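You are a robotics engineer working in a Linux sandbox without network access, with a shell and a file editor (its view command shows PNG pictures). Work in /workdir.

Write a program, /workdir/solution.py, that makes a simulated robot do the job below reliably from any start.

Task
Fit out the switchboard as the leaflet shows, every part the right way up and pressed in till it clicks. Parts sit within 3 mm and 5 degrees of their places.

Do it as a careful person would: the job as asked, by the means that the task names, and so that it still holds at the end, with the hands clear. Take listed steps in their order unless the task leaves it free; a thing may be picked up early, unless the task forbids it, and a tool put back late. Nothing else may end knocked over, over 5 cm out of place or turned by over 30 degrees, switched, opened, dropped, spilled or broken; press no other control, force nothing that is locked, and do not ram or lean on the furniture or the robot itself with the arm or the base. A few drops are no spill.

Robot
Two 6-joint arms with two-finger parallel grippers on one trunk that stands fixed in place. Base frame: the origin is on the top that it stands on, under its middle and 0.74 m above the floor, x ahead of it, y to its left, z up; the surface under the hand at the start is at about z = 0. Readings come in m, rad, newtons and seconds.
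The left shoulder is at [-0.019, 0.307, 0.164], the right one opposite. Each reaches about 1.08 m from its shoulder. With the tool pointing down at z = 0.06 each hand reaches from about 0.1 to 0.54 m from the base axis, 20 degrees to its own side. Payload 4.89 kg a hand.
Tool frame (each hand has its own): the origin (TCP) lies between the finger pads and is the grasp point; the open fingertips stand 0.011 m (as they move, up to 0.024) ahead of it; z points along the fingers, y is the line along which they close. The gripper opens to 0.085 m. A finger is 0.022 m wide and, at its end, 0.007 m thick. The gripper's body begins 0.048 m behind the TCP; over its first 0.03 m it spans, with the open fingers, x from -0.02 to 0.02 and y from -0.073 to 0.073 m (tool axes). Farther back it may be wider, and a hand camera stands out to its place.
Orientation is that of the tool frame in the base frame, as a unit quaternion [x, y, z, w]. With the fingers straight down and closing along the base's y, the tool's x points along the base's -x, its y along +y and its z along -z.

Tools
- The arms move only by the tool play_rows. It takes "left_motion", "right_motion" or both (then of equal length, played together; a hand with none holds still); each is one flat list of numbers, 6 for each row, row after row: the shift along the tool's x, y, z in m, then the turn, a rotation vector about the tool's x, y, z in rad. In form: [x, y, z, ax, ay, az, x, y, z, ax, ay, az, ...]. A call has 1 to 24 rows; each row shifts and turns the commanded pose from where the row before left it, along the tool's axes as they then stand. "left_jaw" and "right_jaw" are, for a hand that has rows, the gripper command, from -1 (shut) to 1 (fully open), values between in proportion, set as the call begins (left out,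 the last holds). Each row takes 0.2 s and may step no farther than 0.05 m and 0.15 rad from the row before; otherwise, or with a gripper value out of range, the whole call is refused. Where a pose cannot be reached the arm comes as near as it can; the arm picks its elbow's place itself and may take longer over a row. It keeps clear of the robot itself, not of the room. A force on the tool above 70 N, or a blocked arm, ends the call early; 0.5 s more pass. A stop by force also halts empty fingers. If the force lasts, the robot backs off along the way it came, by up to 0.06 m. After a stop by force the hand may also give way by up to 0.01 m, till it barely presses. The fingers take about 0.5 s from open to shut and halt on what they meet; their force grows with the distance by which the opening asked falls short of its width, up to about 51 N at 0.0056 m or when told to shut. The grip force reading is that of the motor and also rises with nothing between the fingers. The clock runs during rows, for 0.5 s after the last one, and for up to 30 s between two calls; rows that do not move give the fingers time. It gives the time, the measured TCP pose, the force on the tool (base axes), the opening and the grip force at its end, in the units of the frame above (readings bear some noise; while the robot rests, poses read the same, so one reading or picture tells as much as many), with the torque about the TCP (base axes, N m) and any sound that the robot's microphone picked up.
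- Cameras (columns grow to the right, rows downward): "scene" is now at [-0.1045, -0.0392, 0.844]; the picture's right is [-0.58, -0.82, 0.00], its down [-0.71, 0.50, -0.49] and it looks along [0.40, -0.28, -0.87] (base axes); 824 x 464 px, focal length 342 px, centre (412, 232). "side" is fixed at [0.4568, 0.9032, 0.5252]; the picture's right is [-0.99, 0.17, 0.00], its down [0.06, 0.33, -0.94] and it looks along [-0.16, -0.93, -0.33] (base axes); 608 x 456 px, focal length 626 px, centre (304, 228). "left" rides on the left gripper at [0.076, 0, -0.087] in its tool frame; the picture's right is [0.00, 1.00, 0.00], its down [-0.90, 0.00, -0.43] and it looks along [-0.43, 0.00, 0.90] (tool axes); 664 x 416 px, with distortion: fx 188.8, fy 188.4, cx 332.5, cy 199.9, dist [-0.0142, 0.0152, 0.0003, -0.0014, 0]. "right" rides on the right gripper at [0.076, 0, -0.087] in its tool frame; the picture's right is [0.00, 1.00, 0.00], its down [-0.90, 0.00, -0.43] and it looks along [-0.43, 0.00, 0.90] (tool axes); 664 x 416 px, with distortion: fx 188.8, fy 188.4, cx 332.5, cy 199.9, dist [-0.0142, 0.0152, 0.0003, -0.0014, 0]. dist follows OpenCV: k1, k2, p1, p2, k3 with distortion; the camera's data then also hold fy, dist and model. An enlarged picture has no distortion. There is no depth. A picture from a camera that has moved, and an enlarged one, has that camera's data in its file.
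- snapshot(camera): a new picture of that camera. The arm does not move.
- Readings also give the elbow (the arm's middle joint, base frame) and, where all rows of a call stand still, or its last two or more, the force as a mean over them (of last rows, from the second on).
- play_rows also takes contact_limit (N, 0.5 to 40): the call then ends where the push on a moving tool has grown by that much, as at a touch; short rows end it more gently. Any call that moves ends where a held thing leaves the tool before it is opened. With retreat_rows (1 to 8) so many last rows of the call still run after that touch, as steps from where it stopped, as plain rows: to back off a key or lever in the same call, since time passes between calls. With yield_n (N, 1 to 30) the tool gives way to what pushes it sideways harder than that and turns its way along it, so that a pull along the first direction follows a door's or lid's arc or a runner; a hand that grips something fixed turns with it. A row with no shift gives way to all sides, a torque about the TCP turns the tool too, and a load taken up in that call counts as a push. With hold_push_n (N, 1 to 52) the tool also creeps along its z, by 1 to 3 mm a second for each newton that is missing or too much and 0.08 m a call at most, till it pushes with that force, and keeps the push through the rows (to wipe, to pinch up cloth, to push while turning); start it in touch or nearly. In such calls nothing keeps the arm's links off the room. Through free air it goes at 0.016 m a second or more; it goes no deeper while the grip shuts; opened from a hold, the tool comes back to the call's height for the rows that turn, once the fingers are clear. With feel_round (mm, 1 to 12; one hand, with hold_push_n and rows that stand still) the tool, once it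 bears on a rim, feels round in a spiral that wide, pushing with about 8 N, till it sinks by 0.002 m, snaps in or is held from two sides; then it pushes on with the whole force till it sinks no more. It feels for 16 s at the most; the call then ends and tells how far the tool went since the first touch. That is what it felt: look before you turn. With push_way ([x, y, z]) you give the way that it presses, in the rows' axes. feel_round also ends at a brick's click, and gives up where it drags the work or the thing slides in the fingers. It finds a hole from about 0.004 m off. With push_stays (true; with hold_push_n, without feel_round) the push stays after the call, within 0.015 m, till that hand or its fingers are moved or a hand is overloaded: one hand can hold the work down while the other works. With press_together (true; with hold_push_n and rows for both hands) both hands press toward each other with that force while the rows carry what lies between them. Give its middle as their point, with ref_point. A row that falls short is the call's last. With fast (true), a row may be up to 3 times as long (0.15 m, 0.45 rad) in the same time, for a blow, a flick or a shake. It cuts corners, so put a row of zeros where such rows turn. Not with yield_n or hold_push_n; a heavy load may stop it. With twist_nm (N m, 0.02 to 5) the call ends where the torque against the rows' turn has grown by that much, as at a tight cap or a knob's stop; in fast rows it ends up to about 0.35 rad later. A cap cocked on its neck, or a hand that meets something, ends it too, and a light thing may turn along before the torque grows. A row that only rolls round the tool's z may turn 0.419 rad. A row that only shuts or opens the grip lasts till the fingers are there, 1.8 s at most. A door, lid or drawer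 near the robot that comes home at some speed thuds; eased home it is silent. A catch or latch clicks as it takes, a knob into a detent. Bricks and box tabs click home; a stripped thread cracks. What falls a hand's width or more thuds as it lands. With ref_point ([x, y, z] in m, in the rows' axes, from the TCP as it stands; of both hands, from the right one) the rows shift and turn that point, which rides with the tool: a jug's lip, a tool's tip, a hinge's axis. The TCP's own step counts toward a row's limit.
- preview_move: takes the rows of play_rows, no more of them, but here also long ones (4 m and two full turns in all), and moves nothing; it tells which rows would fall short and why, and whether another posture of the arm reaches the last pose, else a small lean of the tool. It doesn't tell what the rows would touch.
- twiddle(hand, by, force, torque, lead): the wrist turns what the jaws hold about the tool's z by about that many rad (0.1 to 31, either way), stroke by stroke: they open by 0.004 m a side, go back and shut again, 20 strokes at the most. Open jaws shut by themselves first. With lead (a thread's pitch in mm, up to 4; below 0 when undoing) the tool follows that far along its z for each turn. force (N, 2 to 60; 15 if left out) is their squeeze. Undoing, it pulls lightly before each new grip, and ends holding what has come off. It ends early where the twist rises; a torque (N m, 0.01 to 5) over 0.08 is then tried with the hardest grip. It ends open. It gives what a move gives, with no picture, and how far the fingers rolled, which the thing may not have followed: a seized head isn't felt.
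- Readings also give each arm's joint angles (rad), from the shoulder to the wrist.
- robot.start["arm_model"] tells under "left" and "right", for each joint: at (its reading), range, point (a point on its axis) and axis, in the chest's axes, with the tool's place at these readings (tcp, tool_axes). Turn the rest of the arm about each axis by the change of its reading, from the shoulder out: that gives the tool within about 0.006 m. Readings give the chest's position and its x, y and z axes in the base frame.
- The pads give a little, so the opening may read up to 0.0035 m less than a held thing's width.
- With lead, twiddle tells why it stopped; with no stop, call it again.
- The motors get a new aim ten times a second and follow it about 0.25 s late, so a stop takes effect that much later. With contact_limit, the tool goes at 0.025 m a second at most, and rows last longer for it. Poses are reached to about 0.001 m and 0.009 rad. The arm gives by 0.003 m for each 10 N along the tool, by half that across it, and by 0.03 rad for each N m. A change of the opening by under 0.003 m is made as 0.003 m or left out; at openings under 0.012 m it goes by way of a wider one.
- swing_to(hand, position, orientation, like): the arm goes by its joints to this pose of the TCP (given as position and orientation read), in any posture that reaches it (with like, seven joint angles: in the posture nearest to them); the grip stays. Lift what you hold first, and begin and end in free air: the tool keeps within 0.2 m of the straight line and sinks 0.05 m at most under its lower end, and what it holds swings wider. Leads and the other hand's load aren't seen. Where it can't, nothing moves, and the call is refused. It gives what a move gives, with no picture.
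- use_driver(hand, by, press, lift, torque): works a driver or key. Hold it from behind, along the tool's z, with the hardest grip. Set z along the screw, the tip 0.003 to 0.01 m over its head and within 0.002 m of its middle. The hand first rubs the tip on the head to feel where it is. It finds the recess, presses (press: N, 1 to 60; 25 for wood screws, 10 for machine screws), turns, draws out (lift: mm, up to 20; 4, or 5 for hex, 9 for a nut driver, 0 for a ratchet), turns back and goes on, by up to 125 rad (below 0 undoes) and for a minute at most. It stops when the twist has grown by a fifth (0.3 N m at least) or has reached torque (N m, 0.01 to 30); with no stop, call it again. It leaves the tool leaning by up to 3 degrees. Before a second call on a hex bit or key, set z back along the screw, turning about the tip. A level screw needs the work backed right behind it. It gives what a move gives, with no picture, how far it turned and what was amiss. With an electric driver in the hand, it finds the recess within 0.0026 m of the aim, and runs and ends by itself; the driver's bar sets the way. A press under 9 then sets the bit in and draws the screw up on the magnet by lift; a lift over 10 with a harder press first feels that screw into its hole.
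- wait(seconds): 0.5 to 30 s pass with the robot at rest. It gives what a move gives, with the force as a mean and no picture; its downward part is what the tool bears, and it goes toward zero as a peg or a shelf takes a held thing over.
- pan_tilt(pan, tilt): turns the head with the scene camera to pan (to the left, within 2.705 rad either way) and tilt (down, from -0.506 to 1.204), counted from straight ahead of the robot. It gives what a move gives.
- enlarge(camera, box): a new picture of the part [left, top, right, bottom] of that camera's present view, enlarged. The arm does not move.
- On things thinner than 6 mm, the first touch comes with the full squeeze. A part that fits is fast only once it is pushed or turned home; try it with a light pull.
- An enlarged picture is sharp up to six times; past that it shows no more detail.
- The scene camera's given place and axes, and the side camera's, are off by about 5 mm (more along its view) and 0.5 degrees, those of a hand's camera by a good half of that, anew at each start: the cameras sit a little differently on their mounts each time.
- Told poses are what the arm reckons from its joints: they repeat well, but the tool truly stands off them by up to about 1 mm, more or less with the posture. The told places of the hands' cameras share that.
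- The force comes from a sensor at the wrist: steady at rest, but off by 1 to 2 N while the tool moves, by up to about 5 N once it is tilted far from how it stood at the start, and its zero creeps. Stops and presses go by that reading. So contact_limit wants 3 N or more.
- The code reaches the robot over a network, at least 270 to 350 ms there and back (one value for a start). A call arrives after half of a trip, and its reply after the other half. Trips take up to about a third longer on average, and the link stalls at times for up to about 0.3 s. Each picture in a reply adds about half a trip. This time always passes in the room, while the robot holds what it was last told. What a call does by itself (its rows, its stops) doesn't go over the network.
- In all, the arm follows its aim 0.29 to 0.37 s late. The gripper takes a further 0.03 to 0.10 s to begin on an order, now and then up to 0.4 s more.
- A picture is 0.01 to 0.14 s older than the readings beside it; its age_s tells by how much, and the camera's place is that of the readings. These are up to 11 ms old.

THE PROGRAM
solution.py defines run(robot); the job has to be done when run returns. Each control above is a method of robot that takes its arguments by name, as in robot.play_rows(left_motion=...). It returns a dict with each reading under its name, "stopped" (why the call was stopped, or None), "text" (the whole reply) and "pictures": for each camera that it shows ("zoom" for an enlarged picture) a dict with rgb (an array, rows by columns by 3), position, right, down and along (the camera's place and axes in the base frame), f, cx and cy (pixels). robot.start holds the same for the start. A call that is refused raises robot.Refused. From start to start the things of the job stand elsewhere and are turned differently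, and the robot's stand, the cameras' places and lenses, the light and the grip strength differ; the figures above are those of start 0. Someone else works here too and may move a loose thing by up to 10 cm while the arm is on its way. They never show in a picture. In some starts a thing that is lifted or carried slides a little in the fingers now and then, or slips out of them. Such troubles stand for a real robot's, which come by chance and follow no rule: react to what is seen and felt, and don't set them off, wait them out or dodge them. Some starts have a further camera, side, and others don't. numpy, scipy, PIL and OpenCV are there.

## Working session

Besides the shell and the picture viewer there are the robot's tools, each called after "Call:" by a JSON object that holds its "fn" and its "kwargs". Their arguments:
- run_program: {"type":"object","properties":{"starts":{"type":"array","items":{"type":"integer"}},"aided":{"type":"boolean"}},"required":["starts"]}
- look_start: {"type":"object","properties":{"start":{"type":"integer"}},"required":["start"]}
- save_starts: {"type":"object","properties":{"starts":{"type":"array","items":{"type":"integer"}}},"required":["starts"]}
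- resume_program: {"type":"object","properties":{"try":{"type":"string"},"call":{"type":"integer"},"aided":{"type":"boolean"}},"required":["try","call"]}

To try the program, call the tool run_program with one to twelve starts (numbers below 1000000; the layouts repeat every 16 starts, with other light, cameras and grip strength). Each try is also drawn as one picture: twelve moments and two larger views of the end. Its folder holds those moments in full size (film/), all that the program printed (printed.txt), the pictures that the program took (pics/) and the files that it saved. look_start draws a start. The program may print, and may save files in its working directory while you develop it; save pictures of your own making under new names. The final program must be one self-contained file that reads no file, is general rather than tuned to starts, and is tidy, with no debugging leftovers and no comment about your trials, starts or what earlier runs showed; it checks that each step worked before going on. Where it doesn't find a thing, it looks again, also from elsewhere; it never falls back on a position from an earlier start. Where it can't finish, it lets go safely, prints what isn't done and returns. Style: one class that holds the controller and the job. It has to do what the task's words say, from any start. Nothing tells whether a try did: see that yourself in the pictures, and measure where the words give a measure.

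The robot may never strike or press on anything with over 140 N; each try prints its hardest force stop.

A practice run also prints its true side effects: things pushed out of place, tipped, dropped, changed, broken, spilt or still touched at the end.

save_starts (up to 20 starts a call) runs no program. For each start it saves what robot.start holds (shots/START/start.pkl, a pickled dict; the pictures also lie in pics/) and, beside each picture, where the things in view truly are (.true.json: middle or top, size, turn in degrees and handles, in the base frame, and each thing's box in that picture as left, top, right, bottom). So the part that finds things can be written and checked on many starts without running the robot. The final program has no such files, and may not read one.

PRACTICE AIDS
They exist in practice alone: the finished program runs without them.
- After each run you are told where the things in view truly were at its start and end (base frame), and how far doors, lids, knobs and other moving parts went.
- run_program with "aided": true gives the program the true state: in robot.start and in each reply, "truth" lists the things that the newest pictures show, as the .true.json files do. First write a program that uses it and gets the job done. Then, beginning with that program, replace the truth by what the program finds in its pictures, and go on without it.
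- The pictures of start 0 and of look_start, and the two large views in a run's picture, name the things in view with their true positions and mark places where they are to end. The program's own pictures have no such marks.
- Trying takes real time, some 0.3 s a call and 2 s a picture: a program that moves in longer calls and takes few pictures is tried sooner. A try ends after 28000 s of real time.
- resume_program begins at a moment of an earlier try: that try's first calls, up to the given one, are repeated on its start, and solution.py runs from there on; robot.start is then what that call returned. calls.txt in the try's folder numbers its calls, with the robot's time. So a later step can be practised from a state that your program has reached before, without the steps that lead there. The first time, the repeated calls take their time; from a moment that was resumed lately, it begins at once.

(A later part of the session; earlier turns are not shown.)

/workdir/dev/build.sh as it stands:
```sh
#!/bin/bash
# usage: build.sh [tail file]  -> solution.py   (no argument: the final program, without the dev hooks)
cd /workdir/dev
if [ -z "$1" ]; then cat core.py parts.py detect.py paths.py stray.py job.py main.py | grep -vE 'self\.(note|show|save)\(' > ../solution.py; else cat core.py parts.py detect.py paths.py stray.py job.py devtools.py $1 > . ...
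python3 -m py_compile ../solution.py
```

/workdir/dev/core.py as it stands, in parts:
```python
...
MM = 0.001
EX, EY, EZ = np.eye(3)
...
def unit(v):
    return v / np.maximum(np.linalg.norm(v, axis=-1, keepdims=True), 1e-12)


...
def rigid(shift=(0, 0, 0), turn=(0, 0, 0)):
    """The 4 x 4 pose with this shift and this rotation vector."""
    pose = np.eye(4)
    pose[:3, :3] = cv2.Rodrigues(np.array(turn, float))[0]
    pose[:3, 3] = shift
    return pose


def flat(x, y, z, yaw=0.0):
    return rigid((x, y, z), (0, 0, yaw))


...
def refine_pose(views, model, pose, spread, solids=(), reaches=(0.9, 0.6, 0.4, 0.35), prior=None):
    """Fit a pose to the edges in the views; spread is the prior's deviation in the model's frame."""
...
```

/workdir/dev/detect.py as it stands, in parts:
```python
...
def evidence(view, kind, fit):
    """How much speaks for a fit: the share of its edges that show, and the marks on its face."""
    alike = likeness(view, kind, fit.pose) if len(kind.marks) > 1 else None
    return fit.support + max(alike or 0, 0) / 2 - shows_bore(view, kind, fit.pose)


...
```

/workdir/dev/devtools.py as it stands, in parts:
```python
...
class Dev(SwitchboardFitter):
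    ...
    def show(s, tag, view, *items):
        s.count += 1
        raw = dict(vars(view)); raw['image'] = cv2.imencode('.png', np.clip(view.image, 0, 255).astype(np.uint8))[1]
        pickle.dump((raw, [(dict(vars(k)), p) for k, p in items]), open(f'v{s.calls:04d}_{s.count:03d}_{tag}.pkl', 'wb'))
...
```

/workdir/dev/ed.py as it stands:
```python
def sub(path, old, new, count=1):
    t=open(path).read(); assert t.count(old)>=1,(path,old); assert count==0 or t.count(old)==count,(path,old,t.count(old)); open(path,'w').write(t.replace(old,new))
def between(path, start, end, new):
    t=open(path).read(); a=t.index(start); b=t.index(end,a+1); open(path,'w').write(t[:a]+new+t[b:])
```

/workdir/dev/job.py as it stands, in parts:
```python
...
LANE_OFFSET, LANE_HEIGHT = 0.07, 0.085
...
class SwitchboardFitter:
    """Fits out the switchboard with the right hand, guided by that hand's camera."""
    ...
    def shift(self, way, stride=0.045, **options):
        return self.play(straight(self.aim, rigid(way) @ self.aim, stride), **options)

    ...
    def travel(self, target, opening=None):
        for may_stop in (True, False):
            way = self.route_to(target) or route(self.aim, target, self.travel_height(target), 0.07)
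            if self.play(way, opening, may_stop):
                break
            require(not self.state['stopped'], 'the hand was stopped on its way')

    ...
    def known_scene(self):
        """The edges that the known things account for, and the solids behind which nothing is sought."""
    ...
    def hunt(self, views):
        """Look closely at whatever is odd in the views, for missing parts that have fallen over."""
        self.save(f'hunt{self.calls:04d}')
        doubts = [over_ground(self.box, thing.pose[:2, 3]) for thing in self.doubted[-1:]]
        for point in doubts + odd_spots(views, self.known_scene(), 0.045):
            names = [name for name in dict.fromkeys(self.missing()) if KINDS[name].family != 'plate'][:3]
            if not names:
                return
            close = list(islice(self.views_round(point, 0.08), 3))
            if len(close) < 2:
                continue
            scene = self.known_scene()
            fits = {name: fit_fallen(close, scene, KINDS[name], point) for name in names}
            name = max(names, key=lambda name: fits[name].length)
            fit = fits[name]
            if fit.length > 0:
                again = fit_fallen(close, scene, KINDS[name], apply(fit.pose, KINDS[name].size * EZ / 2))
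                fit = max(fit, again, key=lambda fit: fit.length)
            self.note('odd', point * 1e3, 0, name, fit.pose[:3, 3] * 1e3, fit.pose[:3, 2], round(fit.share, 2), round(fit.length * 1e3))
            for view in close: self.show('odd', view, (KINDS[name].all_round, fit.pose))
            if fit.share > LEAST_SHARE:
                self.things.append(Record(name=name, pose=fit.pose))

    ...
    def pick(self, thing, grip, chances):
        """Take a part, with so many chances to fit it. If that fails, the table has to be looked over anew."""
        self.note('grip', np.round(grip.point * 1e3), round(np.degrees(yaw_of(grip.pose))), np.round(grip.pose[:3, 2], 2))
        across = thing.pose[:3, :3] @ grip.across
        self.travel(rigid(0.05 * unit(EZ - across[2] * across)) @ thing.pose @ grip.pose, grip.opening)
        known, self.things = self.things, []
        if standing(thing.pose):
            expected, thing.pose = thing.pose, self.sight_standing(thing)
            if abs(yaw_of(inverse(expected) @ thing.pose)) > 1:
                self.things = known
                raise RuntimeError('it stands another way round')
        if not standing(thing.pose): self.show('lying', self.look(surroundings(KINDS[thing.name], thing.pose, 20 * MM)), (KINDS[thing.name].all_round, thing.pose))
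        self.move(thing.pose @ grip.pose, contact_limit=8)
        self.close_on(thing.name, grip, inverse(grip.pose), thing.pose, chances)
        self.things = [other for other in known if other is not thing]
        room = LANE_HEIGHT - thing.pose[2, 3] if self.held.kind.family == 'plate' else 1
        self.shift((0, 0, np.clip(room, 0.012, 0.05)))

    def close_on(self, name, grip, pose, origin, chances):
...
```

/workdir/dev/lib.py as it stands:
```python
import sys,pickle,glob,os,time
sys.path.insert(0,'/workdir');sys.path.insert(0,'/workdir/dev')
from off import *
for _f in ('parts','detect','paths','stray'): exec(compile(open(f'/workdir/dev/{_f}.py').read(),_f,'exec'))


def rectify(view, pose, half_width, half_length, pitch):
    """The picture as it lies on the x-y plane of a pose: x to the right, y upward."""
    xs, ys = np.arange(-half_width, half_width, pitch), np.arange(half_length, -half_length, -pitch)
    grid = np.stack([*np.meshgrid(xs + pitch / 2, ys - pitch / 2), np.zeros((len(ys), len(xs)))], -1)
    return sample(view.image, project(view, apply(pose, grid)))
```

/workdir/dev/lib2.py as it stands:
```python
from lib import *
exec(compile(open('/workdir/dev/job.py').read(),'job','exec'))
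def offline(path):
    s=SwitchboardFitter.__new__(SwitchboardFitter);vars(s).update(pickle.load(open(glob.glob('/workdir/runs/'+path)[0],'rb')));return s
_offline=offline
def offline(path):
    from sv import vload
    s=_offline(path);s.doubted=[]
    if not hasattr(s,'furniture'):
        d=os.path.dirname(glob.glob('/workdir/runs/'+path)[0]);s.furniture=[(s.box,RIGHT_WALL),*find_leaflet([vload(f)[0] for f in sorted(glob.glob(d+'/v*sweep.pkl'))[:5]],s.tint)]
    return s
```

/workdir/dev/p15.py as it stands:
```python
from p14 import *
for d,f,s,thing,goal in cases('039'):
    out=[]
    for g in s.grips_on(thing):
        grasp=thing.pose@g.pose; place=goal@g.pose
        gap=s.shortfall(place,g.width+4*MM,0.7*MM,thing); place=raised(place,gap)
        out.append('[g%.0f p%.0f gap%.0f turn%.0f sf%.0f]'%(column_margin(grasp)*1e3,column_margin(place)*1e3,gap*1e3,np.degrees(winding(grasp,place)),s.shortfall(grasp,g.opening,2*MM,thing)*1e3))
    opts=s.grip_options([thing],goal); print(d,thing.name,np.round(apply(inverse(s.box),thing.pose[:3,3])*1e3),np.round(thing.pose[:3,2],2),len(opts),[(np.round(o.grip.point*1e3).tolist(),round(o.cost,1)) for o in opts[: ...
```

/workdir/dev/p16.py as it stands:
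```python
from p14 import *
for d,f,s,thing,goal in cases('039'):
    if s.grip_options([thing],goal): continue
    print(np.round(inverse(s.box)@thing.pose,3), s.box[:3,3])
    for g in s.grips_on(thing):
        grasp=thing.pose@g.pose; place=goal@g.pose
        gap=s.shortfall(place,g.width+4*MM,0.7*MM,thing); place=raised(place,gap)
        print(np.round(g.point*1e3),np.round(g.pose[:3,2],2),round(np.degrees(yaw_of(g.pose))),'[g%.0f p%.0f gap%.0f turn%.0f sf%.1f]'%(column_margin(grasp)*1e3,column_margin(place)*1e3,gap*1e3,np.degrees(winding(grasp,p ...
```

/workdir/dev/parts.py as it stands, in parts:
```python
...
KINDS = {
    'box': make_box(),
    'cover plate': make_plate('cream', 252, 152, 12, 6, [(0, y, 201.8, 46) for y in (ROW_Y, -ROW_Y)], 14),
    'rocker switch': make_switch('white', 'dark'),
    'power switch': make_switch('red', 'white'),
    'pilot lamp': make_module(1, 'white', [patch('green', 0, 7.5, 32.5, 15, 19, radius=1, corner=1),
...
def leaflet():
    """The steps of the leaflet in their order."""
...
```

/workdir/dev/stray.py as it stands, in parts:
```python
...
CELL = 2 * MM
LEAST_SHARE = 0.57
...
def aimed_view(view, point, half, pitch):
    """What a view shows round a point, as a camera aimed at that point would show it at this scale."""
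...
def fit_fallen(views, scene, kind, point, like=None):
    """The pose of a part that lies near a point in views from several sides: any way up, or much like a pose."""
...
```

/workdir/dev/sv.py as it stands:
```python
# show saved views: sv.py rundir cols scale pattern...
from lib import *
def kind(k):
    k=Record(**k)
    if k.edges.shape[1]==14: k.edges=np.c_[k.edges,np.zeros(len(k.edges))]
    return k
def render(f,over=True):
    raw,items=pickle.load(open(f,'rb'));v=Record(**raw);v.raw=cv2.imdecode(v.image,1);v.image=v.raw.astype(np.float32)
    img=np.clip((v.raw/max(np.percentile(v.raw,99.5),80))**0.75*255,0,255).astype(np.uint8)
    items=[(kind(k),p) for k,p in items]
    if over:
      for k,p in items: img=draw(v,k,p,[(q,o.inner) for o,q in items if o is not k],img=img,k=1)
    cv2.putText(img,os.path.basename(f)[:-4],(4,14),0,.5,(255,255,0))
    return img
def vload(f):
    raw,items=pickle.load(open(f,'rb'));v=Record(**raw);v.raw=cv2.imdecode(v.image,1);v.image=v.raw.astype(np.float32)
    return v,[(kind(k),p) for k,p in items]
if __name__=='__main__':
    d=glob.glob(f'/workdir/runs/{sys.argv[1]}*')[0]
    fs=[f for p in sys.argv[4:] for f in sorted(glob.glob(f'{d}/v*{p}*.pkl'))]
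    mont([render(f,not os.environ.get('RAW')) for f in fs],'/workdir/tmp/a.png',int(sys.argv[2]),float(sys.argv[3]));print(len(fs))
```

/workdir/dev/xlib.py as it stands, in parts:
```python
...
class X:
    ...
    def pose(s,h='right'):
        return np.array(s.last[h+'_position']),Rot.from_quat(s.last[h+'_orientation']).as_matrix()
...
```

View /workdir/tmp/a.png

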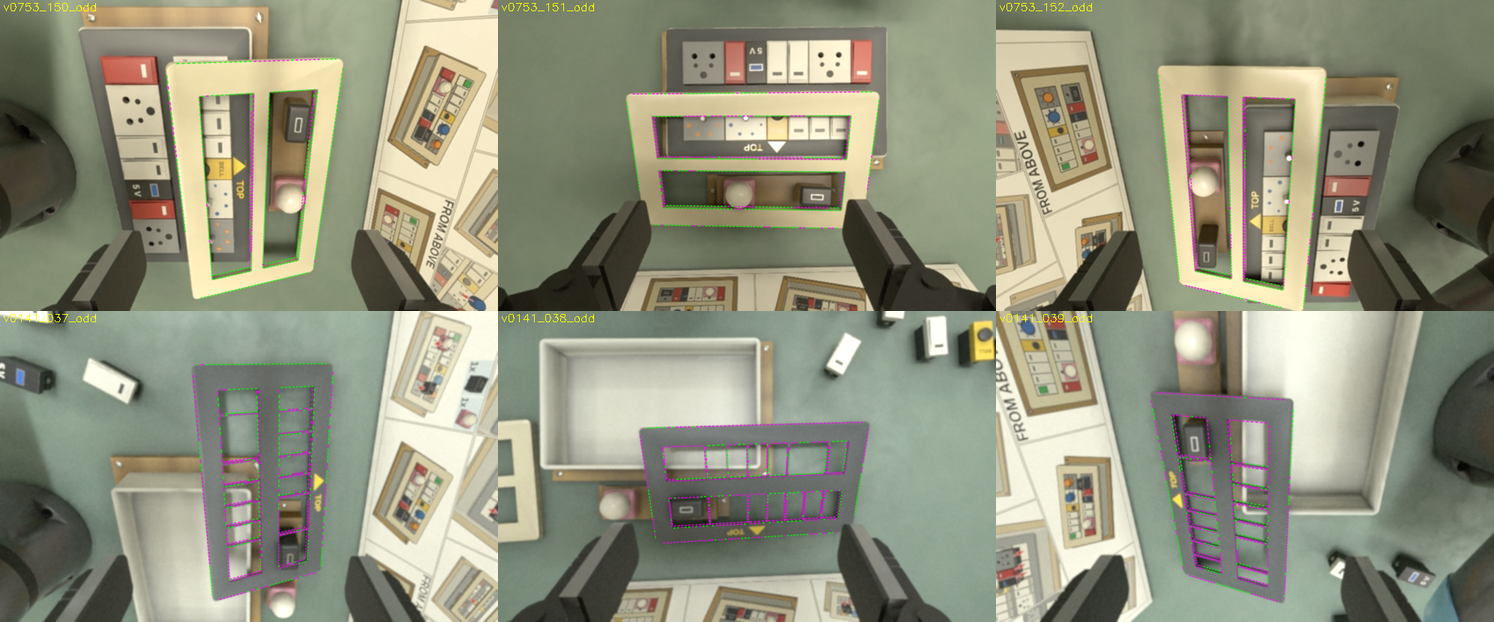

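```bash
cd /workdir/dev; python3 - <<'EOF'
from ed import *
sub('job.py',"""        across = thing.pose[:3, :3] @ grip.across
        self.travel(rigid(0.05 * unit(EZ - across[2] * across)) @ thing.pose @ grip.pose, grip.opening)
""","""        across, plate = thing.pose[:3, :3] @ grip.across, KINDS[thing.name].family == 'plate'
        way_up = thing.pose[:3, 2] if plate else unit(EZ - across[2] * across)
        self.travel(rigid(0.05 * way_up) @ thing.pose @ grip.pose, grip.opening)
""")
sub('job.py',"""        room = LANE_HEIGHT - thing.pose[2, 3] if self.held.kind.family == 'plate' else 1
        self.shift((0, 0, np.clip(room, 0.012, 0.05)))
""","""        self.shift((0, 0, np.clip(LANE_HEIGHT - thing.pose[2, 3], 0.012, 0.05) if plate else 0.05))
""")
sub('job.py',"""            if fit.share > LEAST_SHARE:
                level =""","""            if fit.length > 0:
                level =""")
EOF
cat > s16.py <<'EOF'
from lib2 import *
from sv import vload
import re,time
for run in ['040_start0','040_start2','040_start14']:
    d='/workdir/runs/'+run
    log=open(d+'/log.txt').read()
    b=[float(x) for x in re.search(r'box \[([^\]]*)\]',log).group(1).split()]
    s=SwitchboardFitter.__new__(SwitchboardFitter)
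    s.box=rigid(np.array(b[:3])*MM,np.array(b[3:])*MM);s.steps=leaflet();s.fitted=[];s.furniture=[]
    s.things=[Record(name='phone adaptor',pose=s.box@flat(-.042,.114,.0216)),Record(name='night light',pose=s.box@flat(.042,.114,.0216))]
    views=[vload(f)[0] for f in sorted(glob.glob(d+'/v*box.pkl'))[1:4]]
    for name in ('grid frame','cover plate'):
      for dx in (0,0.06):
        p=np.r_[s.box[0,3]+dx,s.box[1,3],0.035]
        fit=fit_fallen(views,s.known_scene(),KINDS[name],p,s.box)
        print(run,name,dx,round(fit.share,2),np.round(fit.pose[:3,3]*1e3))
EOF
python3 s16.py
```

```text
040_start0 grid frame 0 0.27 [ 280. -310.   21.]
040_start0 grid frame 0.06 0.27 [ 278. -310.   22.]
040_start0 cover plate 0 0.33 [ 261. -411.   17.]
040_start0 cover plate 0.06 0.32 [ 258. -418.   12.]
040_start2 grid frame 0 0.23 [ 267. -320.   29.]
040_start2 grid frame 0.06 0.25 [ 278. -314.   21.]
040_start2 cover plate 0 0.32 [ 257. -414.   12.]
040_start2 cover plate 0.06 0.34 [ 256. -410.   13.]
040_start14 grid frame 0 0.17 [ 225. -374.   43.]
040_start14 grid frame 0.06 0.25 [ 278. -361.   21.]
040_start14 cover plate 0 0.32 [ 261. -469.    5.]
040_start14 cover plate 0.06 0.31 [ 260. -435.    5.]
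```

```bash
cd /workdir/dev; sed -i 's/round(fit.share,2),/round(fit.share,2),round(fit.support,2),[round(evidence(v,KINDS[name],refine_pose([v],KINDS[name],fit.pose,[1e-5]*6,reaches=(2,))),2) for v in views],/' s16.py; python3 s16.py; cat > s17.py <<'EOF'
from lib2 import *
from sv import vload
import re
for d in sorted(glob.glob('/workdir/runs/040_*')):
    fs=sorted(glob.glob(d+'/v*odd.pkl'))
    for i in range(0,min(len(fs),15),3):
        vs=[vload(f) for f in fs[i:i+3]];k,p=vs[0][1][0]
        name='grid frame' if len(k.edges)==len(KINDS['grid frame'].edges) else 'cover plate'
        if len(k.edges)!=len(KINDS[name].edges): continue
        views=[v for v,_ in vs]
        av=[aimed_view(v,np.r_[p[:2,3],.035],0.21,CELL*3.5/4) for v in views]
        fit=refine_pose(av,KINDS[name].all_round,p,[1e-5]*6,reaches=(2.8,))
        print(os.path.basename(d),name,np.round(p[:3,3]*1e3),round(fit.support,2),[round(evidence(v,KINDS[name],refine_pose([v],KINDS[name],p,[1e-5]*6,reaches=(2,))),2) for v in views])
EOF
python3 s17.py; grep -n "def evidence" -A12 detect.py; grep -n "def refine_pose" -A32 core.py
```

```text
040_start0 grid frame 0 0.27 0.33 [np.float64(0.41), np.float64(0.39), np.float64(0.27)] [ 280. -310.   21.]
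040_start0 grid frame 0.06 0.27 0.33 [np.float64(0.38), np.float64(0.36), np.float64(0.29)] [ 278. -310.   22.]
040_start0 cover plate 0 0.33 0.42 [np.float64(0.4), np.float64(0.4), np.float64(0.39)] [ 261. -411.   17.]
040_start0 cover plate 0.06 0.32 0.39 [np.float64(0.43), np.float64(0.34), np.float64(0.44)] [ 258. -418.   12.]
040_start2 grid frame 0 0.23 0.26 [np.float64(0.21), np.float64(0.32), np.float64(0.21)] [ 267. -320.   29.]
040_start2 grid frame 0.06 0.25 0.29 [np.float64(0.27), np.float64(0.27), np.float64(0.22)] [ 278. -314.   21.]
040_start2 cover plate 0 0.32 0.38 [np.float64(0.34), np.float64(0.34), np.float64(0.3)] [ 257. -414.   12.]
040_start2 cover plate 0.06 0.34 0.42 [np.float64(0.43), np.float64(0.32), np.float64(0.43)] [ 256. -410.   13.]
040_start14 grid frame 0 0.17 0.32 [np.float64(0.3), np.float64(0.15), np.float64(0.29)] [ 225. -374.   43.]
040_start14 grid frame 0.06 0.25 0.28 [np.float64(0.3), np.float64(0.3), np.float64(0.24)] [ 278. -361.   21.]
040_start14 cover plate 0 0.32 0.36 [np.float64(0.3), np.float64(0.28), np.float64(0.27)] [ 261. -469.    5.]
040_start14 cover plate 0.06 0.31 0.37 [np.float64(0.28), np.float64(0.27), np.float64(0.32)] [ 260. -435.    5.]
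040_start0 grid frame [ 345. -230.   36.] 0.86 [np.float64(1.04), np.float64(1.04), np.float64(1.08)]
040_start0 grid frame [ 312. -333.   59.] 0.87 [np.float64(0.95), np.float64(0.91), np.float64(0.88)]
040_start12 grid frame [377. -54.   2.] 0.8 [np.float64(1.07), np.float64(1.09), np.float64(0.97)]
040_start12 grid frame [ 347. -188.   30.] 0.84 [np.float64(1.18), np.float64(1.06), np.float64(1.09)]
040_start12 grid frame [ 362. -199.   31.] 0.82 [np.float64(1.14), np.float64(1.02), np.float64(1.02)]
040_start12 grid frame [ 366. -199.   31.] 0.8 [np.float64(1.13), np.float64(1.02), np.float64(1.06)]
040_start12 grid frame [ 344. -237.   37.] 0.84 [np.float64(1.06), np.float64(1.02), np.float64(1.08)]
040_start14 grid frame [ 353. -341.   46.] 0.84 [np.float64(0.95), np.float64(0.95), np.float64(0.99)]
040_start14 cover plate [ 349. -512.   58.] 0.92 [np.float64(1.3), np.float64(1.17), np.float64(1.27)]
040_start14 cover plate [ 347. -497.   57.] 0.9 [np.float64(1.27), np.float64(1.14), np.float64(1.25)]
040_start14 cover plate [ 347. -497.   58.] 0.91 [np.float64(1.27), np.float64(1.13), np.float64(1.25)]
040_start2 grid frame [ 354. -225.   32.] 0.8 [np.float64(1.1), np.float64(0.99), np.float64(1.01)]
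040_start2 grid frame [ 354. -263.   38.] 0.84 [np.float64(1.05), np.float64(0.99), np.float64(1.0)]
040_start2 cover plate [ 356. -474.   51.] 0.84 [np.float64(1.3), np.float64(1.25), np.float64(1.28)]
040_start2 cover plate [ 347. -428.   53.] 0.79 [np.float64(1.29), np.float64(1.16), np.float64(1.25)]
040_start2 cover plate [ 347. -428.   53.] 0.81 [np.float64(1.29), np.float64(1.17), np.float64(1.26)]
040_start4 grid frame [ 345. -157.    1.] 0.77 [np.float64(1.05), np.float64(1.1), np.float64(1.01)]
040_start4 grid frame [ 346. -331.   36.] 0.83 [np.float64(1.01), np.float64(1.04), np.float64(1.09)]
040_start4 cover plate [ 354. -641.   41.] 0.94 [np.float64(1.33), np.float64(1.31), np.float64(1.33)]
040_start7 grid frame [ 351. -288.   37.] 0.82 [np.float64(0.99), np.float64(1.04), np.float64(1.0)]
040_start7 grid frame [ 359. -332.   36.] 0.72 [np.float64(0.94), np.float64(0.83), np.float64(0.91)]
040_start7 grid frame [ 360. -333.   36.] 0.73 [np.float64(0.94), np.float64(0.83), np.float64(0.94)]
040_start7 grid frame [ 360. -333.   35.] 0.72 [np.float64(0.94), np.float64(0.82), np.float64(0.94)]
040_start7 grid frame [ 360. -333.   36.] 0.73 [np.float64(0.95), np.float64(0.82), np.float64(0.94)]
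159:def evidence(view, kind, fit):
160-    """How much speaks for a fit: the share of its edges that show, and the marks on its face."""
161-    alike = likeness(view, kind, fit.pose) if len(kind.marks) > 1 else None
162-    return fit.support + max(alike or 0, 0) / 2 - shows_bore(view, kind, fit.pose)
163-
164-
165-def level_moves(kind, extent, turn):
166-    """Moves in a part's own plane, in steps that its edges can tell apart."""
167-    step = max(0.4 * MM, extent / 10)
168-    ranges = [(SHIFT_X, extent, step), (SHIFT_Y, extent, step)]
169-    if kind.family != 'knob':
170-        ranges.append((TURN_Z, turn, max(2 * step / kind.size[:2].max(), turn / 6)))
171-    return move_grid(*ranges)
261:def refine_pose(views, model, pose, spread, solids=(), reaches=(0.9, 0.6, 0.4, 0.35), prior=None):
262-    """Fit a pose to the edges in the views; spread is the prior's deviation in the model's frame."""
263-    prior = pose if prior is None else prior
264-    stiffness = np.diag(1 / np.square(spread))
265-    support = count = 0
266-    for reach in reaches:
267-        matches = [(view, match_edges(view, model, pose, solids, reach * MM)) for view in views]
268-        matches = [(view, seen) for view, seen in matches if len(seen.points)]
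269-        if not matches:
270-            return Record(pose=pose, support=0.0, count=0)
271-        weight = np.concatenate([seen.weight for _, seen in matches])
272-        slopes = np.vstack([edge_slopes(view, seen, pose) for view, seen in matches])
273-        grain = np.concatenate([np.maximum(0.3 * reach * MM, 0.4 / seen.scale) for _, seen in matches])
274-        for _ in range(4):
275-            errors = np.concatenate([edge_errors(view, seen, pose) for view, seen in matches])
276-            robust = weight / (1 + (errors / grain) ** 2) / (3 * grain) ** 2
277-            step = np.linalg.solve(slopes.T * robust @ slopes + stiffness,
278-                                   -slopes.T @ (robust * errors) - stiffness @ twist(inverse(prior) @ pose))
279-            pose = pose @ rigid(step[:3], step[3:])
280-        count = sum(seen.trust.sum() for _, seen in matches)
281-        support = (weight * (np.abs(errors) < 2 * grain)).sum() / count
282-    return Record(pose=pose, support=support, count=count)
```

```bash
cd /workdir/dev; python3 - <<'EOF'
from ed import *
sub('job.py',"""            if fit.length > 0:
                level =""","""            if fit.support > LEAST_SHARE:
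                level =""")
sub('job.py',"round(fit.share, 2), round(fit.length * 1e3))\n            for view in close: self.show('odd', view, (KINDS[name].all_round, fit.pose))\n            if fit.support","round(fit.share, 2), round(fit.support, 2))\n            for view in close: self.show('odd', view, (KINDS[name].all_round, fit.pose))\n            if fit.support")
EOF
./build.sh d3.py
```

```text
(no output)
```

Call:
{"fn": "run_program", "kwargs": {"starts": [2,7,12,14,9,5], "aided": true}}

```text
start 2: the program ran to its end; ended at 1482 s after 922 calls; force stops 0; side effects: none; picture: runs/041_start2/film.png
truly, at the start (base frame, m): grid frame middle [0.359, -0.117, 0.007], turned -82.0 degrees; pilot lamp module middle [0.089, -0.541, 0.016], turned -80.0 degrees; rocker switch module middle [0.2, -0.177, 0.017], turned -95.0 degrees; rocker switch module middle [0.15, -0.672, 0.017], turned -97.0 degrees; rocker switch module middle [0.225, -0.137, 0.017], turned -87.0 degrees; bell push module middle [0.142, -0.089, 0.017], turned -127.0 degrees; fan regulator module middle [0.165, 0.07, 0.02], turned -115.0 degrees; dimmer module middle [0.296, 0.058, 0.02], turned -104.0 degrees; power switch module middle [0.162, -0.745, 0.017], turned -63.0 degrees; socket module middle [0.172, -0.898, 0.015], turned -66.0 degrees; rocker switch module middle [0.212, -0.608, 0.017], turned -53.0 degrees; rocker switch module middle [0.208, -0.055, 0.017], turned -58.0 degrees; charging port module middle [0.137, -0.23, 0.015], turned -66.0 degrees; power switch module middle [0.214, -0.686, 0.017], turned -85.0 degrees; socket module middle [0.295, -0.876, 0.015], turned -105.0 degrees; cover plate middle [0.37, -0.667, 0.006], turned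 -82.0 degrees
truly, at the end (base frame, m): grid frame middle [0.273, -0.4, 0.051], turned -90.0 degrees; pilot lamp module middle [0.303, -0.311, 0.052], turned -90.0 degrees; rocker switch module middle [0.303, -0.355, 0.053], turned -90.0 degrees; rocker switch module middle [0.303, -0.378, 0.053], turned -90.0 degrees; rocker switch module middle [0.303, -0.333, 0.053], turned -90.0 degrees; bell push module middle [0.303, -0.4, 0.053], turned -91.0 degrees; fan regulator module middle [0.303, -0.434, 0.056], turned -90.0 degrees; dimmer module middle [0.303, -0.478, 0.056], turned -90.0 degrees; power switch module middle [0.243, -0.445, 0.053], turned -91.0 degrees; socket module middle [0.243, -0.344, 0.051], turned -90.0 degrees; rocker switch module middle [0.243, -0.4, 0.053], turned -90.0 degrees; rocker switch module middle [0.243, -0.378, 0.053], turned -90.0 degrees; charging port module middle [0.243, -0.422, 0.051], turned -90.0 degrees; power switch module middle [0.243, -0.311, 0.053], turned -90.0 degrees; socket module middle [0.243, -0.478, 0.051], turned -90.0 degrees; cover plate middle [0.273, -0.4, 0.058], turned -90.0 degrees
grid frame: dropped on purpose.
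grid frame: dropped on purpose.
cover plate: dropped on purpose.
cover plate: dropped on purpose.
cover plate: the hand was stopped.
fitted 20

start 7: the program ran to its end; ended at 1473 s after 897 calls; force stops 0; side effects: none; picture: runs/041_start7/film.png
truly, at the start (base frame, m): grid frame middle [0.357, -0.164, 0.007], turned -77.0 degrees; pilot lamp module middle [0.119, -0.636, 0.016], turned -95.0 degrees; rocker switch module middle [0.209, -0.228, 0.017], turned -119.0 degrees; rocker switch module middle [0.148, -0.777, 0.017], turned -107.0 degrees; rocker switch module middle [0.144, -0.166, 0.017], turned -97.0 degrees; bell push module middle [0.194, -0.063, 0.017], turned -87.0 degrees; fan regulator module middle [0.096, -0.042, 0.02], turned -57.0 degrees; dimmer module middle [0.198, -0.004, 0.02], turned -81.0 degrees; power switch module middle [0.156, -0.862, 0.017], turned -110.0 degrees; socket module middle [0.163, -0.919, 0.015], turned -91.0 degrees; rocker switch module middle [0.099, -0.54, 0.017], turned -80.0 degrees; rocker switch module middle [0.188, -0.118, 0.017], turned -85.0 degrees; charging port module middle [0.121, -0.222, 0.015], turned -110.0 degrees; power switch module middle [0.24, -0.723, 0.017], turned -67.0 degrees; socket module middle [0.275, -0.955, 0.015], turned -64.0 degrees; cover plate middle [0.368, -0.736, 0.006], turned -86.0 degrees
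truly, at the end (base frame, m): grid frame middle [0.273, -0.45, 0.051], turned -90.0 degrees; pilot lamp module middle [0.303, -0.361, 0.052], turned -90.0 degrees; rocker switch module middle [0.243, -0.428, 0.053], turned -90.0 degrees; rocker switch module middle [0.303, -0.428, 0.053], turned -90.0 degrees; rocker switch module middle [0.303, -0.406, 0.053], turned -90.0 degrees; bell push module middle [0.303, -0.45, 0.053], turned -90.0 degrees; fan regulator module middle [0.303, -0.484, 0.056], turned -90.0 degrees; dimmer module middle [0.303, -0.528, 0.056], turned -90.0 degrees; power switch module middle [0.243, -0.361, 0.053], turned -90.0 degrees; socket module middle [0.243, -0.394, 0.051], turned -90.0 degrees; rocker switch module middle [0.243, -0.45, 0.053], turned -91.0 degrees; rocker switch module middle [0.303, -0.383, 0.053], turned -90.0 degrees; charging port module middle [0.243, -0.472, 0.051], turned -91.0 degrees; power switch module middle [0.243, -0.495, 0.053], turned -90.0 degrees; socket module middle [0.243, -0.528, 0.051], turned -90.0 degrees; cover plate middle [0.273, -0.45, 0.058], turned -90.0 degrees
grid frame: dropped on purpose.
grid frame: dropped on purpose.
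cover plate: dropped on purpose.
cover plate: dropped on purpose.
cover plate: it is not at its seat.
fitted 20

start 12: the program ran to its end; ended at 1969 s after 1160 calls; force stops 0; side effects: none; picture: runs/041_start12/film.png
truly, at the start (base frame, m): grid frame middle [0.363, -0.11, 0.007], turned -89.0 degrees; pilot lamp module middle [0.151, -0.552, 0.016], turned -93.0 degrees; rocker switch module middle [0.144, -0.266, 0.017], turned -70.0 degrees; rocker switch module middle [0.1, -0.746, 0.017], turned -87.0 degrees; rocker switch module middle [0.187, -0.218, 0.017], turned -85.0 degrees; bell push module middle [0.225, 0.008, 0.017], turned -92.0 degrees; fan regulator module middle [0.145, -0.013, 0.02], turned -81.0 degrees; dimmer module middle [0.257, 0.065, 0.02], turned -115.0 degrees; power switch module middle [0.181, -0.824, 0.017], turned -78.0 degrees; socket module middle [0.185, -0.894, 0.015], turned -115.0 degrees; rocker switch module middle [0.209, -0.618, 0.017], turned -116.0 degrees; rocker switch module middle [0.167, -0.082, 0.017], turned -94.0 degrees; charging port module middle [0.108, -0.175, 0.015], turned -115.0 degrees; power switch module middle [0.1, -0.683, 0.017], turned -117.0 degrees; socket module middle [0.285, -0.892, 0.015], turned -115.0 degrees; cover plate middle [0.367, -0.673, 0.006], turned -91.0 degrees
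truly, at the end (base frame, m): grid frame middle [0.273, -0.4, 0.051], turned -90.0 degrees; pilot lamp module middle [0.303, -0.311, 0.052], turned -90.0 degrees; rocker switch module middle [0.243, -0.4, 0.053], turned -90.0 degrees; rocker switch module middle [0.303, -0.333, 0.053], turned -90.0 degrees; rocker switch module middle [0.303, -0.378, 0.053], turned -91.0 degrees; bell push module middle [0.303, -0.4, 0.053], turned -90.0 degrees; fan regulator module middle [0.303, -0.434, 0.056], turned -90.0 degrees; dimmer module middle [0.303, -0.478, 0.056], turned -90.0 degrees; power switch module middle [0.243, -0.311, 0.053], turned -90.0 degrees; socket module middle [0.243, -0.344, 0.051], turned -90.0 degrees; rocker switch module middle [0.243, -0.378, 0.053], turned -91.0 degrees; rocker switch module middle [0.303, -0.356, 0.053], turned -90.0 degrees; charging port module middle [0.243, -0.422, 0.051], turned -90.0 degrees; power switch module middle [0.243, -0.445, 0.053], turned -90.0 degrees; socket module middle [0.243, -0.478, 0.051], turned -90.0 degrees; cover plate middle [0.35, -0.44, 0.058], turned -90.0 degrees
grid frame: the hand was stopped.
grid frame: dropped on purpose.
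white socket: the hand was stopped.
white socket: the hand was stopped on its way.
cover plate: dropped on purpose.
cover plate: dropped on purpose.
cover plate: it lies out of reach.
cover plate: it lies out of reach.
cover plate: it lies out of reach.
cover plate: it lies out of reach.
cover plate: it lies out of reach.
cover plate: it lies out of reach.
cover plate: it lies out of reach.
cover plate: it lies out of reach.
cover plate: it lies out of reach.
cover plate: it lies out of reach.
GIVING UP the cover plate would not go in
fitted 15

start 14: the program ran to its end; ended at 1444 s after 921 calls; force stops 0; side effects: none; picture: runs/041_start14/film.png
truly, at the start (base frame, m): grid frame middle [0.339, -0.159, 0.007], turned -88.0 degrees; pilot lamp module middle [0.108, -0.559, 0.016], turned -106.0 degrees; rocker switch module middle [0.206, -0.285, 0.017], turned -65.0 degrees; rocker switch module middle [0.108, -0.718, 0.017], turned -91.0 degrees; rocker switch module middle [0.211, -0.155, 0.017], turned -103.0 degrees; bell push module middle [0.164, -0.065, 0.017], turned -77.0 degrees; fan regulator module middle [0.083, -0.11, 0.02], turned -89.0 degrees; dimmer module middle [0.281, 0.038, 0.02], turned -110.0 degrees; power switch module middle [0.205, -0.807, 0.017], turned -75.0 degrees; socket module middle [0.1, -0.78, 0.015], turned -116.0 degrees; rocker switch module middle [0.136, -0.619, 0.017], turned -106.0 degrees; rocker switch module middle [0.158, -0.108, 0.017], turned -92.0 degrees; charging port module middle [0.219, -0.206, 0.015], turned -107.0 degrees; power switch module middle [0.205, -0.708, 0.017], turned -66.0 degrees; socket module middle [0.197, -0.901, 0.015], turned -123.0 degrees; cover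 plate middle [0.343, -0.735, 0.006], turned -90.0 degrees
truly, at the end (base frame, m): grid frame middle [0.273, -0.45, 0.051], turned -90.0 degrees; pilot lamp module middle [0.303, -0.361, 0.052], turned -90.0 degrees; rocker switch module middle [0.243, -0.428, 0.053], turned -90.0 degrees; rocker switch module middle [0.303, -0.383, 0.053], turned -90.0 degrees; rocker switch module middle [0.303, -0.428, 0.053], turned -90.0 degrees; bell push module middle [0.303, -0.45, 0.053], turned -90.0 degrees; fan regulator module middle [0.303, -0.483, 0.056], turned -90.0 degrees; dimmer module middle [0.303, -0.528, 0.056], turned -90.0 degrees; power switch module middle [0.243, -0.361, 0.053], turned -90.0 degrees; socket module middle [0.243, -0.394, 0.051], turned -90.0 degrees; rocker switch module middle [0.243, -0.45, 0.053], turned -90.0 degrees; rocker switch module middle [0.303, -0.405, 0.053], turned -90.0 degrees; charging port module middle [0.243, -0.472, 0.051], turned -90.0 degrees; power switch module middle [0.243, -0.495, 0.053], turned -90.0 degrees; socket module middle [0.243, -0.528, 0.051], turned -90.0 degrees; cover plate middle [0.273, -0.45, 0.058], turned -90.0 degrees
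grid frame: dropped on purpose.
grid frame: dropped on purpose.
grid frame: it did not go home.
rocker switch: it no longer lies where it was seen.
cover plate: dropped on purpose.
cover plate: dropped on purpose.
fitted 20

start 9: the program ran to its end; ended at 1470 s after 904 calls; force stops 0; side effects: none; picture: runs/041_start9/film.png
truly, at the start (base frame, m): grid frame middle [0.33, -0.228, 0.007], turned -93.0 degrees; pilot lamp module middle [0.112, -0.68, 0.016], turned -92.0 degrees; rocker switch module middle [0.208, -0.334, 0.017], turned -69.0 degrees; rocker switch module middle [0.12, -0.806, 0.017], turned -93.0 degrees; rocker switch module middle [0.211, -0.231, 0.017], turned -116.0 degrees; bell push module middle [0.149, -0.122, 0.017], turned -88.0 degrees; fan regulator module middle [0.163, -0.029, 0.02], turned -112.0 degrees; dimmer module middle [0.244, 0.004, 0.02], turned -104.0 degrees; power switch module middle [0.193, -0.931, 0.017], turned -119.0 degrees; socket module middle [0.076, -0.93, 0.015], turned -122.0 degrees; rocker switch module middle [0.123, -0.581, 0.017], turned -111.0 degrees; rocker switch module middle [0.172, -0.175, 0.017], turned -63.0 degrees; charging port module middle [0.107, -0.266, 0.015], turned -92.0 degrees; power switch module middle [0.178, -0.732, 0.017], turned -120.0 degrees; socket module middle [0.199, -0.994, 0.015], turned -87.0 degrees; cover plate middle [0.335, -0.788, 0.006], turned -92.0 degrees
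truly, at the end (base frame, m): grid frame middle [0.273, -0.5, 0.051], turned -90.0 degrees; pilot lamp module middle [0.303, -0.411, 0.052], turned -90.0 degrees; rocker switch module middle [0.243, -0.5, 0.053], turned -90.0 degrees; rocker switch module middle [0.303, -0.433, 0.053], turned -90.0 degrees; rocker switch module middle [0.303, -0.478, 0.053], turned -90.0 degrees; bell push module middle [0.303, -0.5, 0.053], turned -90.0 degrees; fan regulator module middle [0.303, -0.533, 0.056], turned -90.0 degrees; dimmer module middle [0.303, -0.578, 0.056], turned -90.0 degrees; power switch module middle [0.243, -0.411, 0.053], turned -90.0 degrees; socket module middle [0.243, -0.444, 0.051], turned -90.0 degrees; rocker switch module middle [0.243, -0.478, 0.053], turned -89.0 degrees; rocker switch module middle [0.303, -0.455, 0.053], turned -90.0 degrees; charging port module middle [0.243, -0.522, 0.051], turned -90.0 degrees; power switch module middle [0.243, -0.545, 0.053], turned -90.0 degrees; socket module middle [0.243, -0.578, 0.051], turned -90.0 degrees; cover plate middle [0.273, -0.5, 0.058], turned -90.0 degrees
grid frame: dropped on purpose.
grid frame: dropped on purpose.
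grey socket: the hand was stopped.
cover plate: dropped on purpose.
cover plate: dropped on purpose.
fitted 20

start 5: the program ran to its end; ended at 1451 s after 865 calls; force stops 0; side effects: none; picture: runs/041_start5/film.png
truly, at the start (base frame, m): grid frame middle [0.342, -0.123, 0.007], turned -83.0 degrees; pilot lamp module middle [0.149, -0.649, 0.016], turned -95.0 degrees; rocker switch module middle [0.165, -0.332, 0.017], turned -84.0 degrees; rocker switch module middle [0.118, -0.756, 0.017], turned -98.0 degrees; rocker switch module middle [0.082, -0.12, 0.017], turned -61.0 degrees; bell push module middle [0.18, -0.003, 0.017], turned -90.0 degrees; fan regulator module middle [0.141, 0.066, 0.02], turned -111.0 degrees; dimmer module middle [0.279, 0.05, 0.02], turned -90.0 degrees; power switch module middle [0.193, -0.792, 0.017], turned -109.0 degrees; socket module middle [0.215, -0.904, 0.015], turned -75.0 degrees; rocker switch module middle [0.088, -0.557, 0.017], turned -56.0 degrees; rocker switch module middle [0.16, -0.14, 0.017], turned -104.0 degrees; charging port module middle [0.132, -0.209, 0.015], turned -113.0 degrees; power switch module middle [0.203, -0.725, 0.017], turned -107.0 degrees; socket module middle [0.294, -0.898, 0.015], turned -92.0 degrees; cover plate middle [0.349, -0.679, 0.006], turned -82.0 degrees
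truly, at the end (base frame, m): grid frame middle [0.273, -0.4, 0.051], turned -90.0 degrees; pilot lamp module middle [0.303, -0.311, 0.052], turned -90.0 degrees; rocker switch module middle [0.243, -0.4, 0.053], turned -89.0 degrees; rocker switch module middle [0.303, -0.333, 0.053], turned -91.0 degrees; rocker switch module middle [0.303, -0.378, 0.053], turned -90.0 degrees; bell push module middle [0.303, -0.4, 0.053], turned -90.0 degrees; fan regulator module middle [0.303, -0.433, 0.056], turned -90.0 degrees; dimmer module middle [0.303, -0.478, 0.056], turned -90.0 degrees; power switch module middle [0.243, -0.445, 0.053], turned -90.0 degrees; socket module middle [0.243, -0.344, 0.051], turned -90.0 degrees; rocker switch module middle [0.243, -0.378, 0.053], turned -90.0 degrees; rocker switch module middle [0.303, -0.355, 0.053], turned -90.0 degrees; charging port module middle [0.243, -0.422, 0.051], turned -90.0 degrees; power switch module middle [0.243, -0.311, 0.053], turned -90.0 degrees; socket module middle [0.243, -0.478, 0.051], turned -90.0 degrees; cover plate middle [0.273, -0.4, 0.058], turned -90.0 degrees
grid frame: dropped on purpose.
grid frame: dropped on purpose.
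cover plate: dropped on purpose.
cover plate: dropped on purpose.
fitted 20
```

```bash
cd /workdir/dev; ls ../runs | tail -8; grep -nE 'DROP|leaning|GIVING|TROUBLE|preview' ../runs/041_start12/log.txt | cut -c1-220 | head -30; sed -i "s/cases('039')/cases(sys.argv[1])/" p16.py p15.py; python3 p16.py 041 | head -60
```

```text
040_start4
040_start7
041_start12
041_start14
041_start2
041_start5
041_start7
041_start9
39:[35 66] TROUBLE the hand was stopped
97:[74 152] leaning [372.87 -81.54  35.  ] 3 [372.48 -82.35   2.08] [-0.  0.  1.] 0.78 0.79
113:[91 193] DROP grid frame [ 308.85 -329.53   75.86]
117:[94 198] TROUBLE dropped on purpose
172:[133 284] leaning [ 307.18 -329.56   35.  ] 3 [ 310.03 -331.51   58.89] [-0.12 -0.07  0.99] 0.7 0.89
462:[404 693] TROUBLE the hand was stopped
512:[454 791] TROUBLE the hand was stopped on its way
780:[708 1193] DROP cover plate [ 341.95 -477.4    85.  ]
784:[711 1197] TROUBLE dropped on purpose
809:[750 1256] leaning [ 371.   -483.96   35.  ] 3 [ 364.76 -484.13   48.25] [ 0.31 -0.21  0.93] 0.77 0.84
822:[765 1284] DROP cover plate [ 341.95 -436.96   85.  ]
826:[768 1288] TROUBLE dropped on purpose
853:[807 1346] leaning [ 341.91 -438.65   35.  ] 3 [ 346.64 -439.23   52.67] [ 0.29 -0.07  0.96] 0.43 0.81
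854:[807 1346] TROUBLE it lies out of reach
880:[846 1412] leaning [ 346.64 -439.23   35.  ] 3 [ 346.52 -439.27   52.6 ] [ 0.29 -0.07  0.96] 0.43 0.85
881:[846 1412] TROUBLE it lies out of reach
907:[885 1480] leaning [ 346.52 -439.27   35.  ] 3 [ 346.57 -439.28   52.61] [ 0.29 -0.06  0.96] 0.43 0.86
908:[885 1480] TROUBLE it lies out of reach
935:[924 1548] leaning [ 346.57 -439.28   35.  ] 3 [ 346.67 -439.29   52.54] [ 0.28 -0.06  0.96] 0.44 0.86
936:[924 1548] TROUBLE it lies out of reach
963:[963 1616] leaning [ 346.67 -439.29   35.  ] 3 [ 346.58 -439.28   52.93] [ 0.29 -0.06  0.96] 0.44 0.85
964:[963 1616] TROUBLE it lies out of reach
991:[1002 1684] leaning [ 346.58 -439.28   35.  ] 3 [ 346.61 -439.07   52.56] [ 0.28 -0.07  0.96] 0.44 0.81
992:[1002 1684] TROUBLE it lies out of reach
1018:[1041 1752] leaning [ 346.61 -439.07   35.  ] 3 [ 346.55 -439.11   52.78] [ 0.29 -0.07  0.96] 0.43 0.86
1019:[1041 1752] TROUBLE it lies out of reach
1045:[1080 1820] leaning [ 346.55 -439.11   35.  ] 3 [ 346.48 -439.2    52.78] [ 0.29 -0.07  0.96] 0.43 0.86
1046:[1080 1820] TROUBLE it lies out of reach
1073:[1119 1889] leaning [ 346.48 -439.2    35.  ] 3 [ 346.66 -439.17   52.71] [ 0.29 -0.06  0.96] 0.43 0.85
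1074:[1119 1889] TROUBLE it lies out of reach
[[ 0.19  0.18 -0.96  0.53]
 [-0.98  0.04 -0.19 -0.09]
 [ 0.    0.98  0.18  0.02]
 [ 0.    0.    0.    1.  ]] [ 0.27 -0.4   0.  ]
[22.  0.  9.] [ 0. -0. -1.] 0 [g-139 p9 gap11 turn79 sf39.6] [ 527. -111.   19.]
[22.  0.  9.] [ 0.  0. -1.] 180 [g-139 p9 gap11 turn79 sf39.6] [ 527. -111.   19.]
[22.  0.  9.] [ 0.14 -0.   -0.99] 0 [g-140 p22 gap11 turn85 sf40.0] [ 526. -111.   19.]
[22.  0.  9.] [-0.14  0.   -0.99] 180 [g-138 p-1 gap11 turn72 sf40.0] [ 526. -110.   19.]
[22.  0.  9.] [ 0.28 -0.   -0.96] 0 [g-142 p19 gap12 turn92 sf40.8] [ 525. -112.   20.]
[22.  0.  9.] [-0.28  0.   -0.96] 180 [g-137 p-6 gap12 turn65 sf40.7] [ 525. -110.   20.]
[22.  0.  9.] [-0.14 -0.   -0.99] 0 [g-138 p-1 gap11 turn72 sf40.0] [ 526. -110.   19.]
[22.  0.  9.] [ 0.14  0.   -0.99] 180 [g-140 p22 gap11 turn85 sf40.0] [ 526. -111.   19.]
[0. 0. 9.] [ 0. -0. -1.] 0 [g-140 p11 gap12 turn79 sf39.6] [522. -89.  19.]
[0. 0. 9.] [ 0.  0. -1.] 180 [g-140 p11 gap12 turn79 sf39.6] [522. -89.  19.]
[0. 0. 9.] [ 0.14 -0.   -0.99] 0 [g-140 p27 gap12 turn85 sf40.1] [522. -89.  19.]
[0. 0. 9.] [-0.14  0.   -0.99] 180 [g-139 p-3 gap12 turn72 sf40.0] [521. -88.  19.]
[0. 0. 9.] [ 0.28 -0.   -0.96] 0 [g-142 p27 gap12 turn92 sf40.8] [521. -90.  20.]
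[0. 0. 9.] [-0.28  0.   -0.96] 180 [g-138 p-12 gap12 turn65 sf40.7] [520. -88.  20.]
[0. 0. 9.] [-0.14 -0.   -0.99] 0 [g-139 p-3 gap12 turn72 sf40.0] [521. -88.  19.]
[0. 0. 9.] [ 0.14  0.   -0.99] 180 [g-140 p27 gap12 turn85 sf40.1] [522. -89.  19.]
[-22.   0.   9.] [ 0. -0. -1.] 0 [g-140 p15 gap14 turn79 sf39.6] [518. -67.  19.]
[-22.   0.   9.] [ 0.  0. -1.] 180 [g-140 p15 gap14 turn79 sf39.6] [518. -67.  19.]
[-22.   0.   9.] [ 0.14 -0.   -0.99] 0 [g-140 p34 gap14 turn85 sf40.1] [517. -67.  19.]
[-22.   0.   9.] [-0.14  0.   -0.99] 180 [g-139 p-1 gap14 turn72 sf40.0] [517. -66.  19.]
[-22.   0.   9.] [ 0.28 -0.   -0.96] 0 [g-142 p38 gap14 turn92 sf40.8] [516. -68.  19.]
[-22.   0.   9.] [-0.28  0.   -0.96] 180 [g-139 p-14 gap14 turn65 sf40.7] [516. -66.  19.]
[-22.   0.   9.] [-0.14 -0.   -0.99] 0 [g-139 p-1 gap14 turn72 sf40.0] [517. -66.  19.]
[-22.   0.   9.] [ 0.14  0.   -0.99] 180 [g-140 p34 gap14 turn85 sf40.1] [517. -67.  19.]
[[-0.8   0.11 -0.59  0.57]
 [-0.6  -0.15  0.79 -0.13]
 [-0.    0.98  0.18  0.02]
 [ 0.    0.    0.    1.  ]] [ 0.27 -0.4   0.  ]
[22.  0.  9.] [ 0. -0. -1.] 0 [g-125 p9 gap11 turn143 sf39.6] [ 546. -137.   19.]
[22.  0.  9.] [ 0.  0. -1.] 180 [g-125 p9 gap11 turn143 sf39.6] [ 546. -137.   19.]
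[22.  0.  9.] [ 0.14 -0.   -0.99] 0 [g-96 p22 gap11 turn150 sf39.9] [ 545. -137.   20.]
[22.  0.  9.] [-0.14  0.   -0.99] 180 [g-135 p-1 gap11 turn137 sf40.1] [ 546. -136.   20.]
[22.  0.  9.] [ 0.28 -0.   -0.96] 0 [g-27 p19 gap12 turn157 sf40.5] [ 544. -136.   20.]
[22.  0.  9.] [-0.28  0.   -0.96] 180 [g-140 p-6 gap12 turn130 sf40.8] [ 545. -135.   20.]
[22.  0.  9.] [-0.14 -0.   -0.99] 0 [g-135 p-1 gap11 turn137 sf40.1] [ 546. -136.   20.]
[22.  0.  9.] [ 0.14  0.   -0.99] 180 [g-96 p22 gap11 turn150 sf39.9] [ 545. -137.   20.]
[0. 0. 9.] [ 0. -0. -1.] 0 [g-124 p11 gap12 turn143 sf39.5] [ 564. -124.   19.]
[0. 0. 9.] [ 0.  0. -1.] 180 [g-124 p11 gap12 turn143 sf39.5] [ 564. -124.   19.]
[0. 0. 9.] [ 0.14 -0.   -0.99] 0 [g-92 p27 gap12 turn150 sf39.8] [ 563. -124.   20.]
[0. 0. 9.] [-0.14  0.   -0.99] 180 [g-134 p-3 gap12 turn137 sf40.0] [ 564. -123.   20.]
[0. 0. 9.] [ 0.28 -0.   -0.96] 0 [g-21 p27 gap12 turn157 sf40.5] [ 562. -123.   20.]
[0. 0. 9.] [-0.28  0.   -0.96] 180 [g-139 p-12 gap12 turn130 sf40.7] [ 563. -122.   20.]
[0. 0. 9.] [-0.14 -0.   -0.99] 0 [g-134 p-3 gap12 turn137 sf40.0] [ 564. -123.   20.]
[0. 0. 9.] [ 0.14  0.   -0.99] 180 [g-92 p27 gap12 turn150 sf39.8] [ 563. -124.   20.]
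[-22.   0.   9.] [ 0. -0. -1.] 0 [g-122 p15 gap14 turn143 sf39.4] [ 582. -111.   20.]
[-22.   0.   9.] [ 0.  0. -1.] 180 [g-122 p15 gap14 turn143 sf39.4] [ 582. -111.   20.]
[-22.   0.   9.] [ 0.14 -0.   -0.99] 0 [g-89 p34 gap14 turn150 sf39.7] [ 581. -110.   20.]
[-22.   0.   9.] [-0.14  0.   -0.99] 180 [g-134 p-1 gap14 turn137 sf39.9] [ 582. -110.   20.]
[-22.   0.   9.] [ 0.28 -0.   -0.96] 0 [g-16 p38 gap14 turn157 sf40.4] [ 580. -109.   20.]
[-22.   0.   9.] [-0.28  0.   -0.96] 180 [g-139 p-14 gap14 turn130 sf40.6] [ 581. -109.   20.]
[-22.   0.   9.] [-0.14 -0.   -0.99] 0 [g-134 p-1 gap14 turn137 sf39.9] [ 582. -110.   20.]
[-22.   0.   9.] [ 0.14  0.   -0.99] 180 [g-89 p34 gap14 turn150 sf39.7] [ 581. -110.   20.]
[[ 1.   -0.01  0.07  0.04]
 [-0.01  0.96  0.29  0.07]
 [-0.07 -0.29  0.96  0.05]
 [ 0.    0.    0.    1.  ]] [ 0.27 -0.4   0.  ]
```

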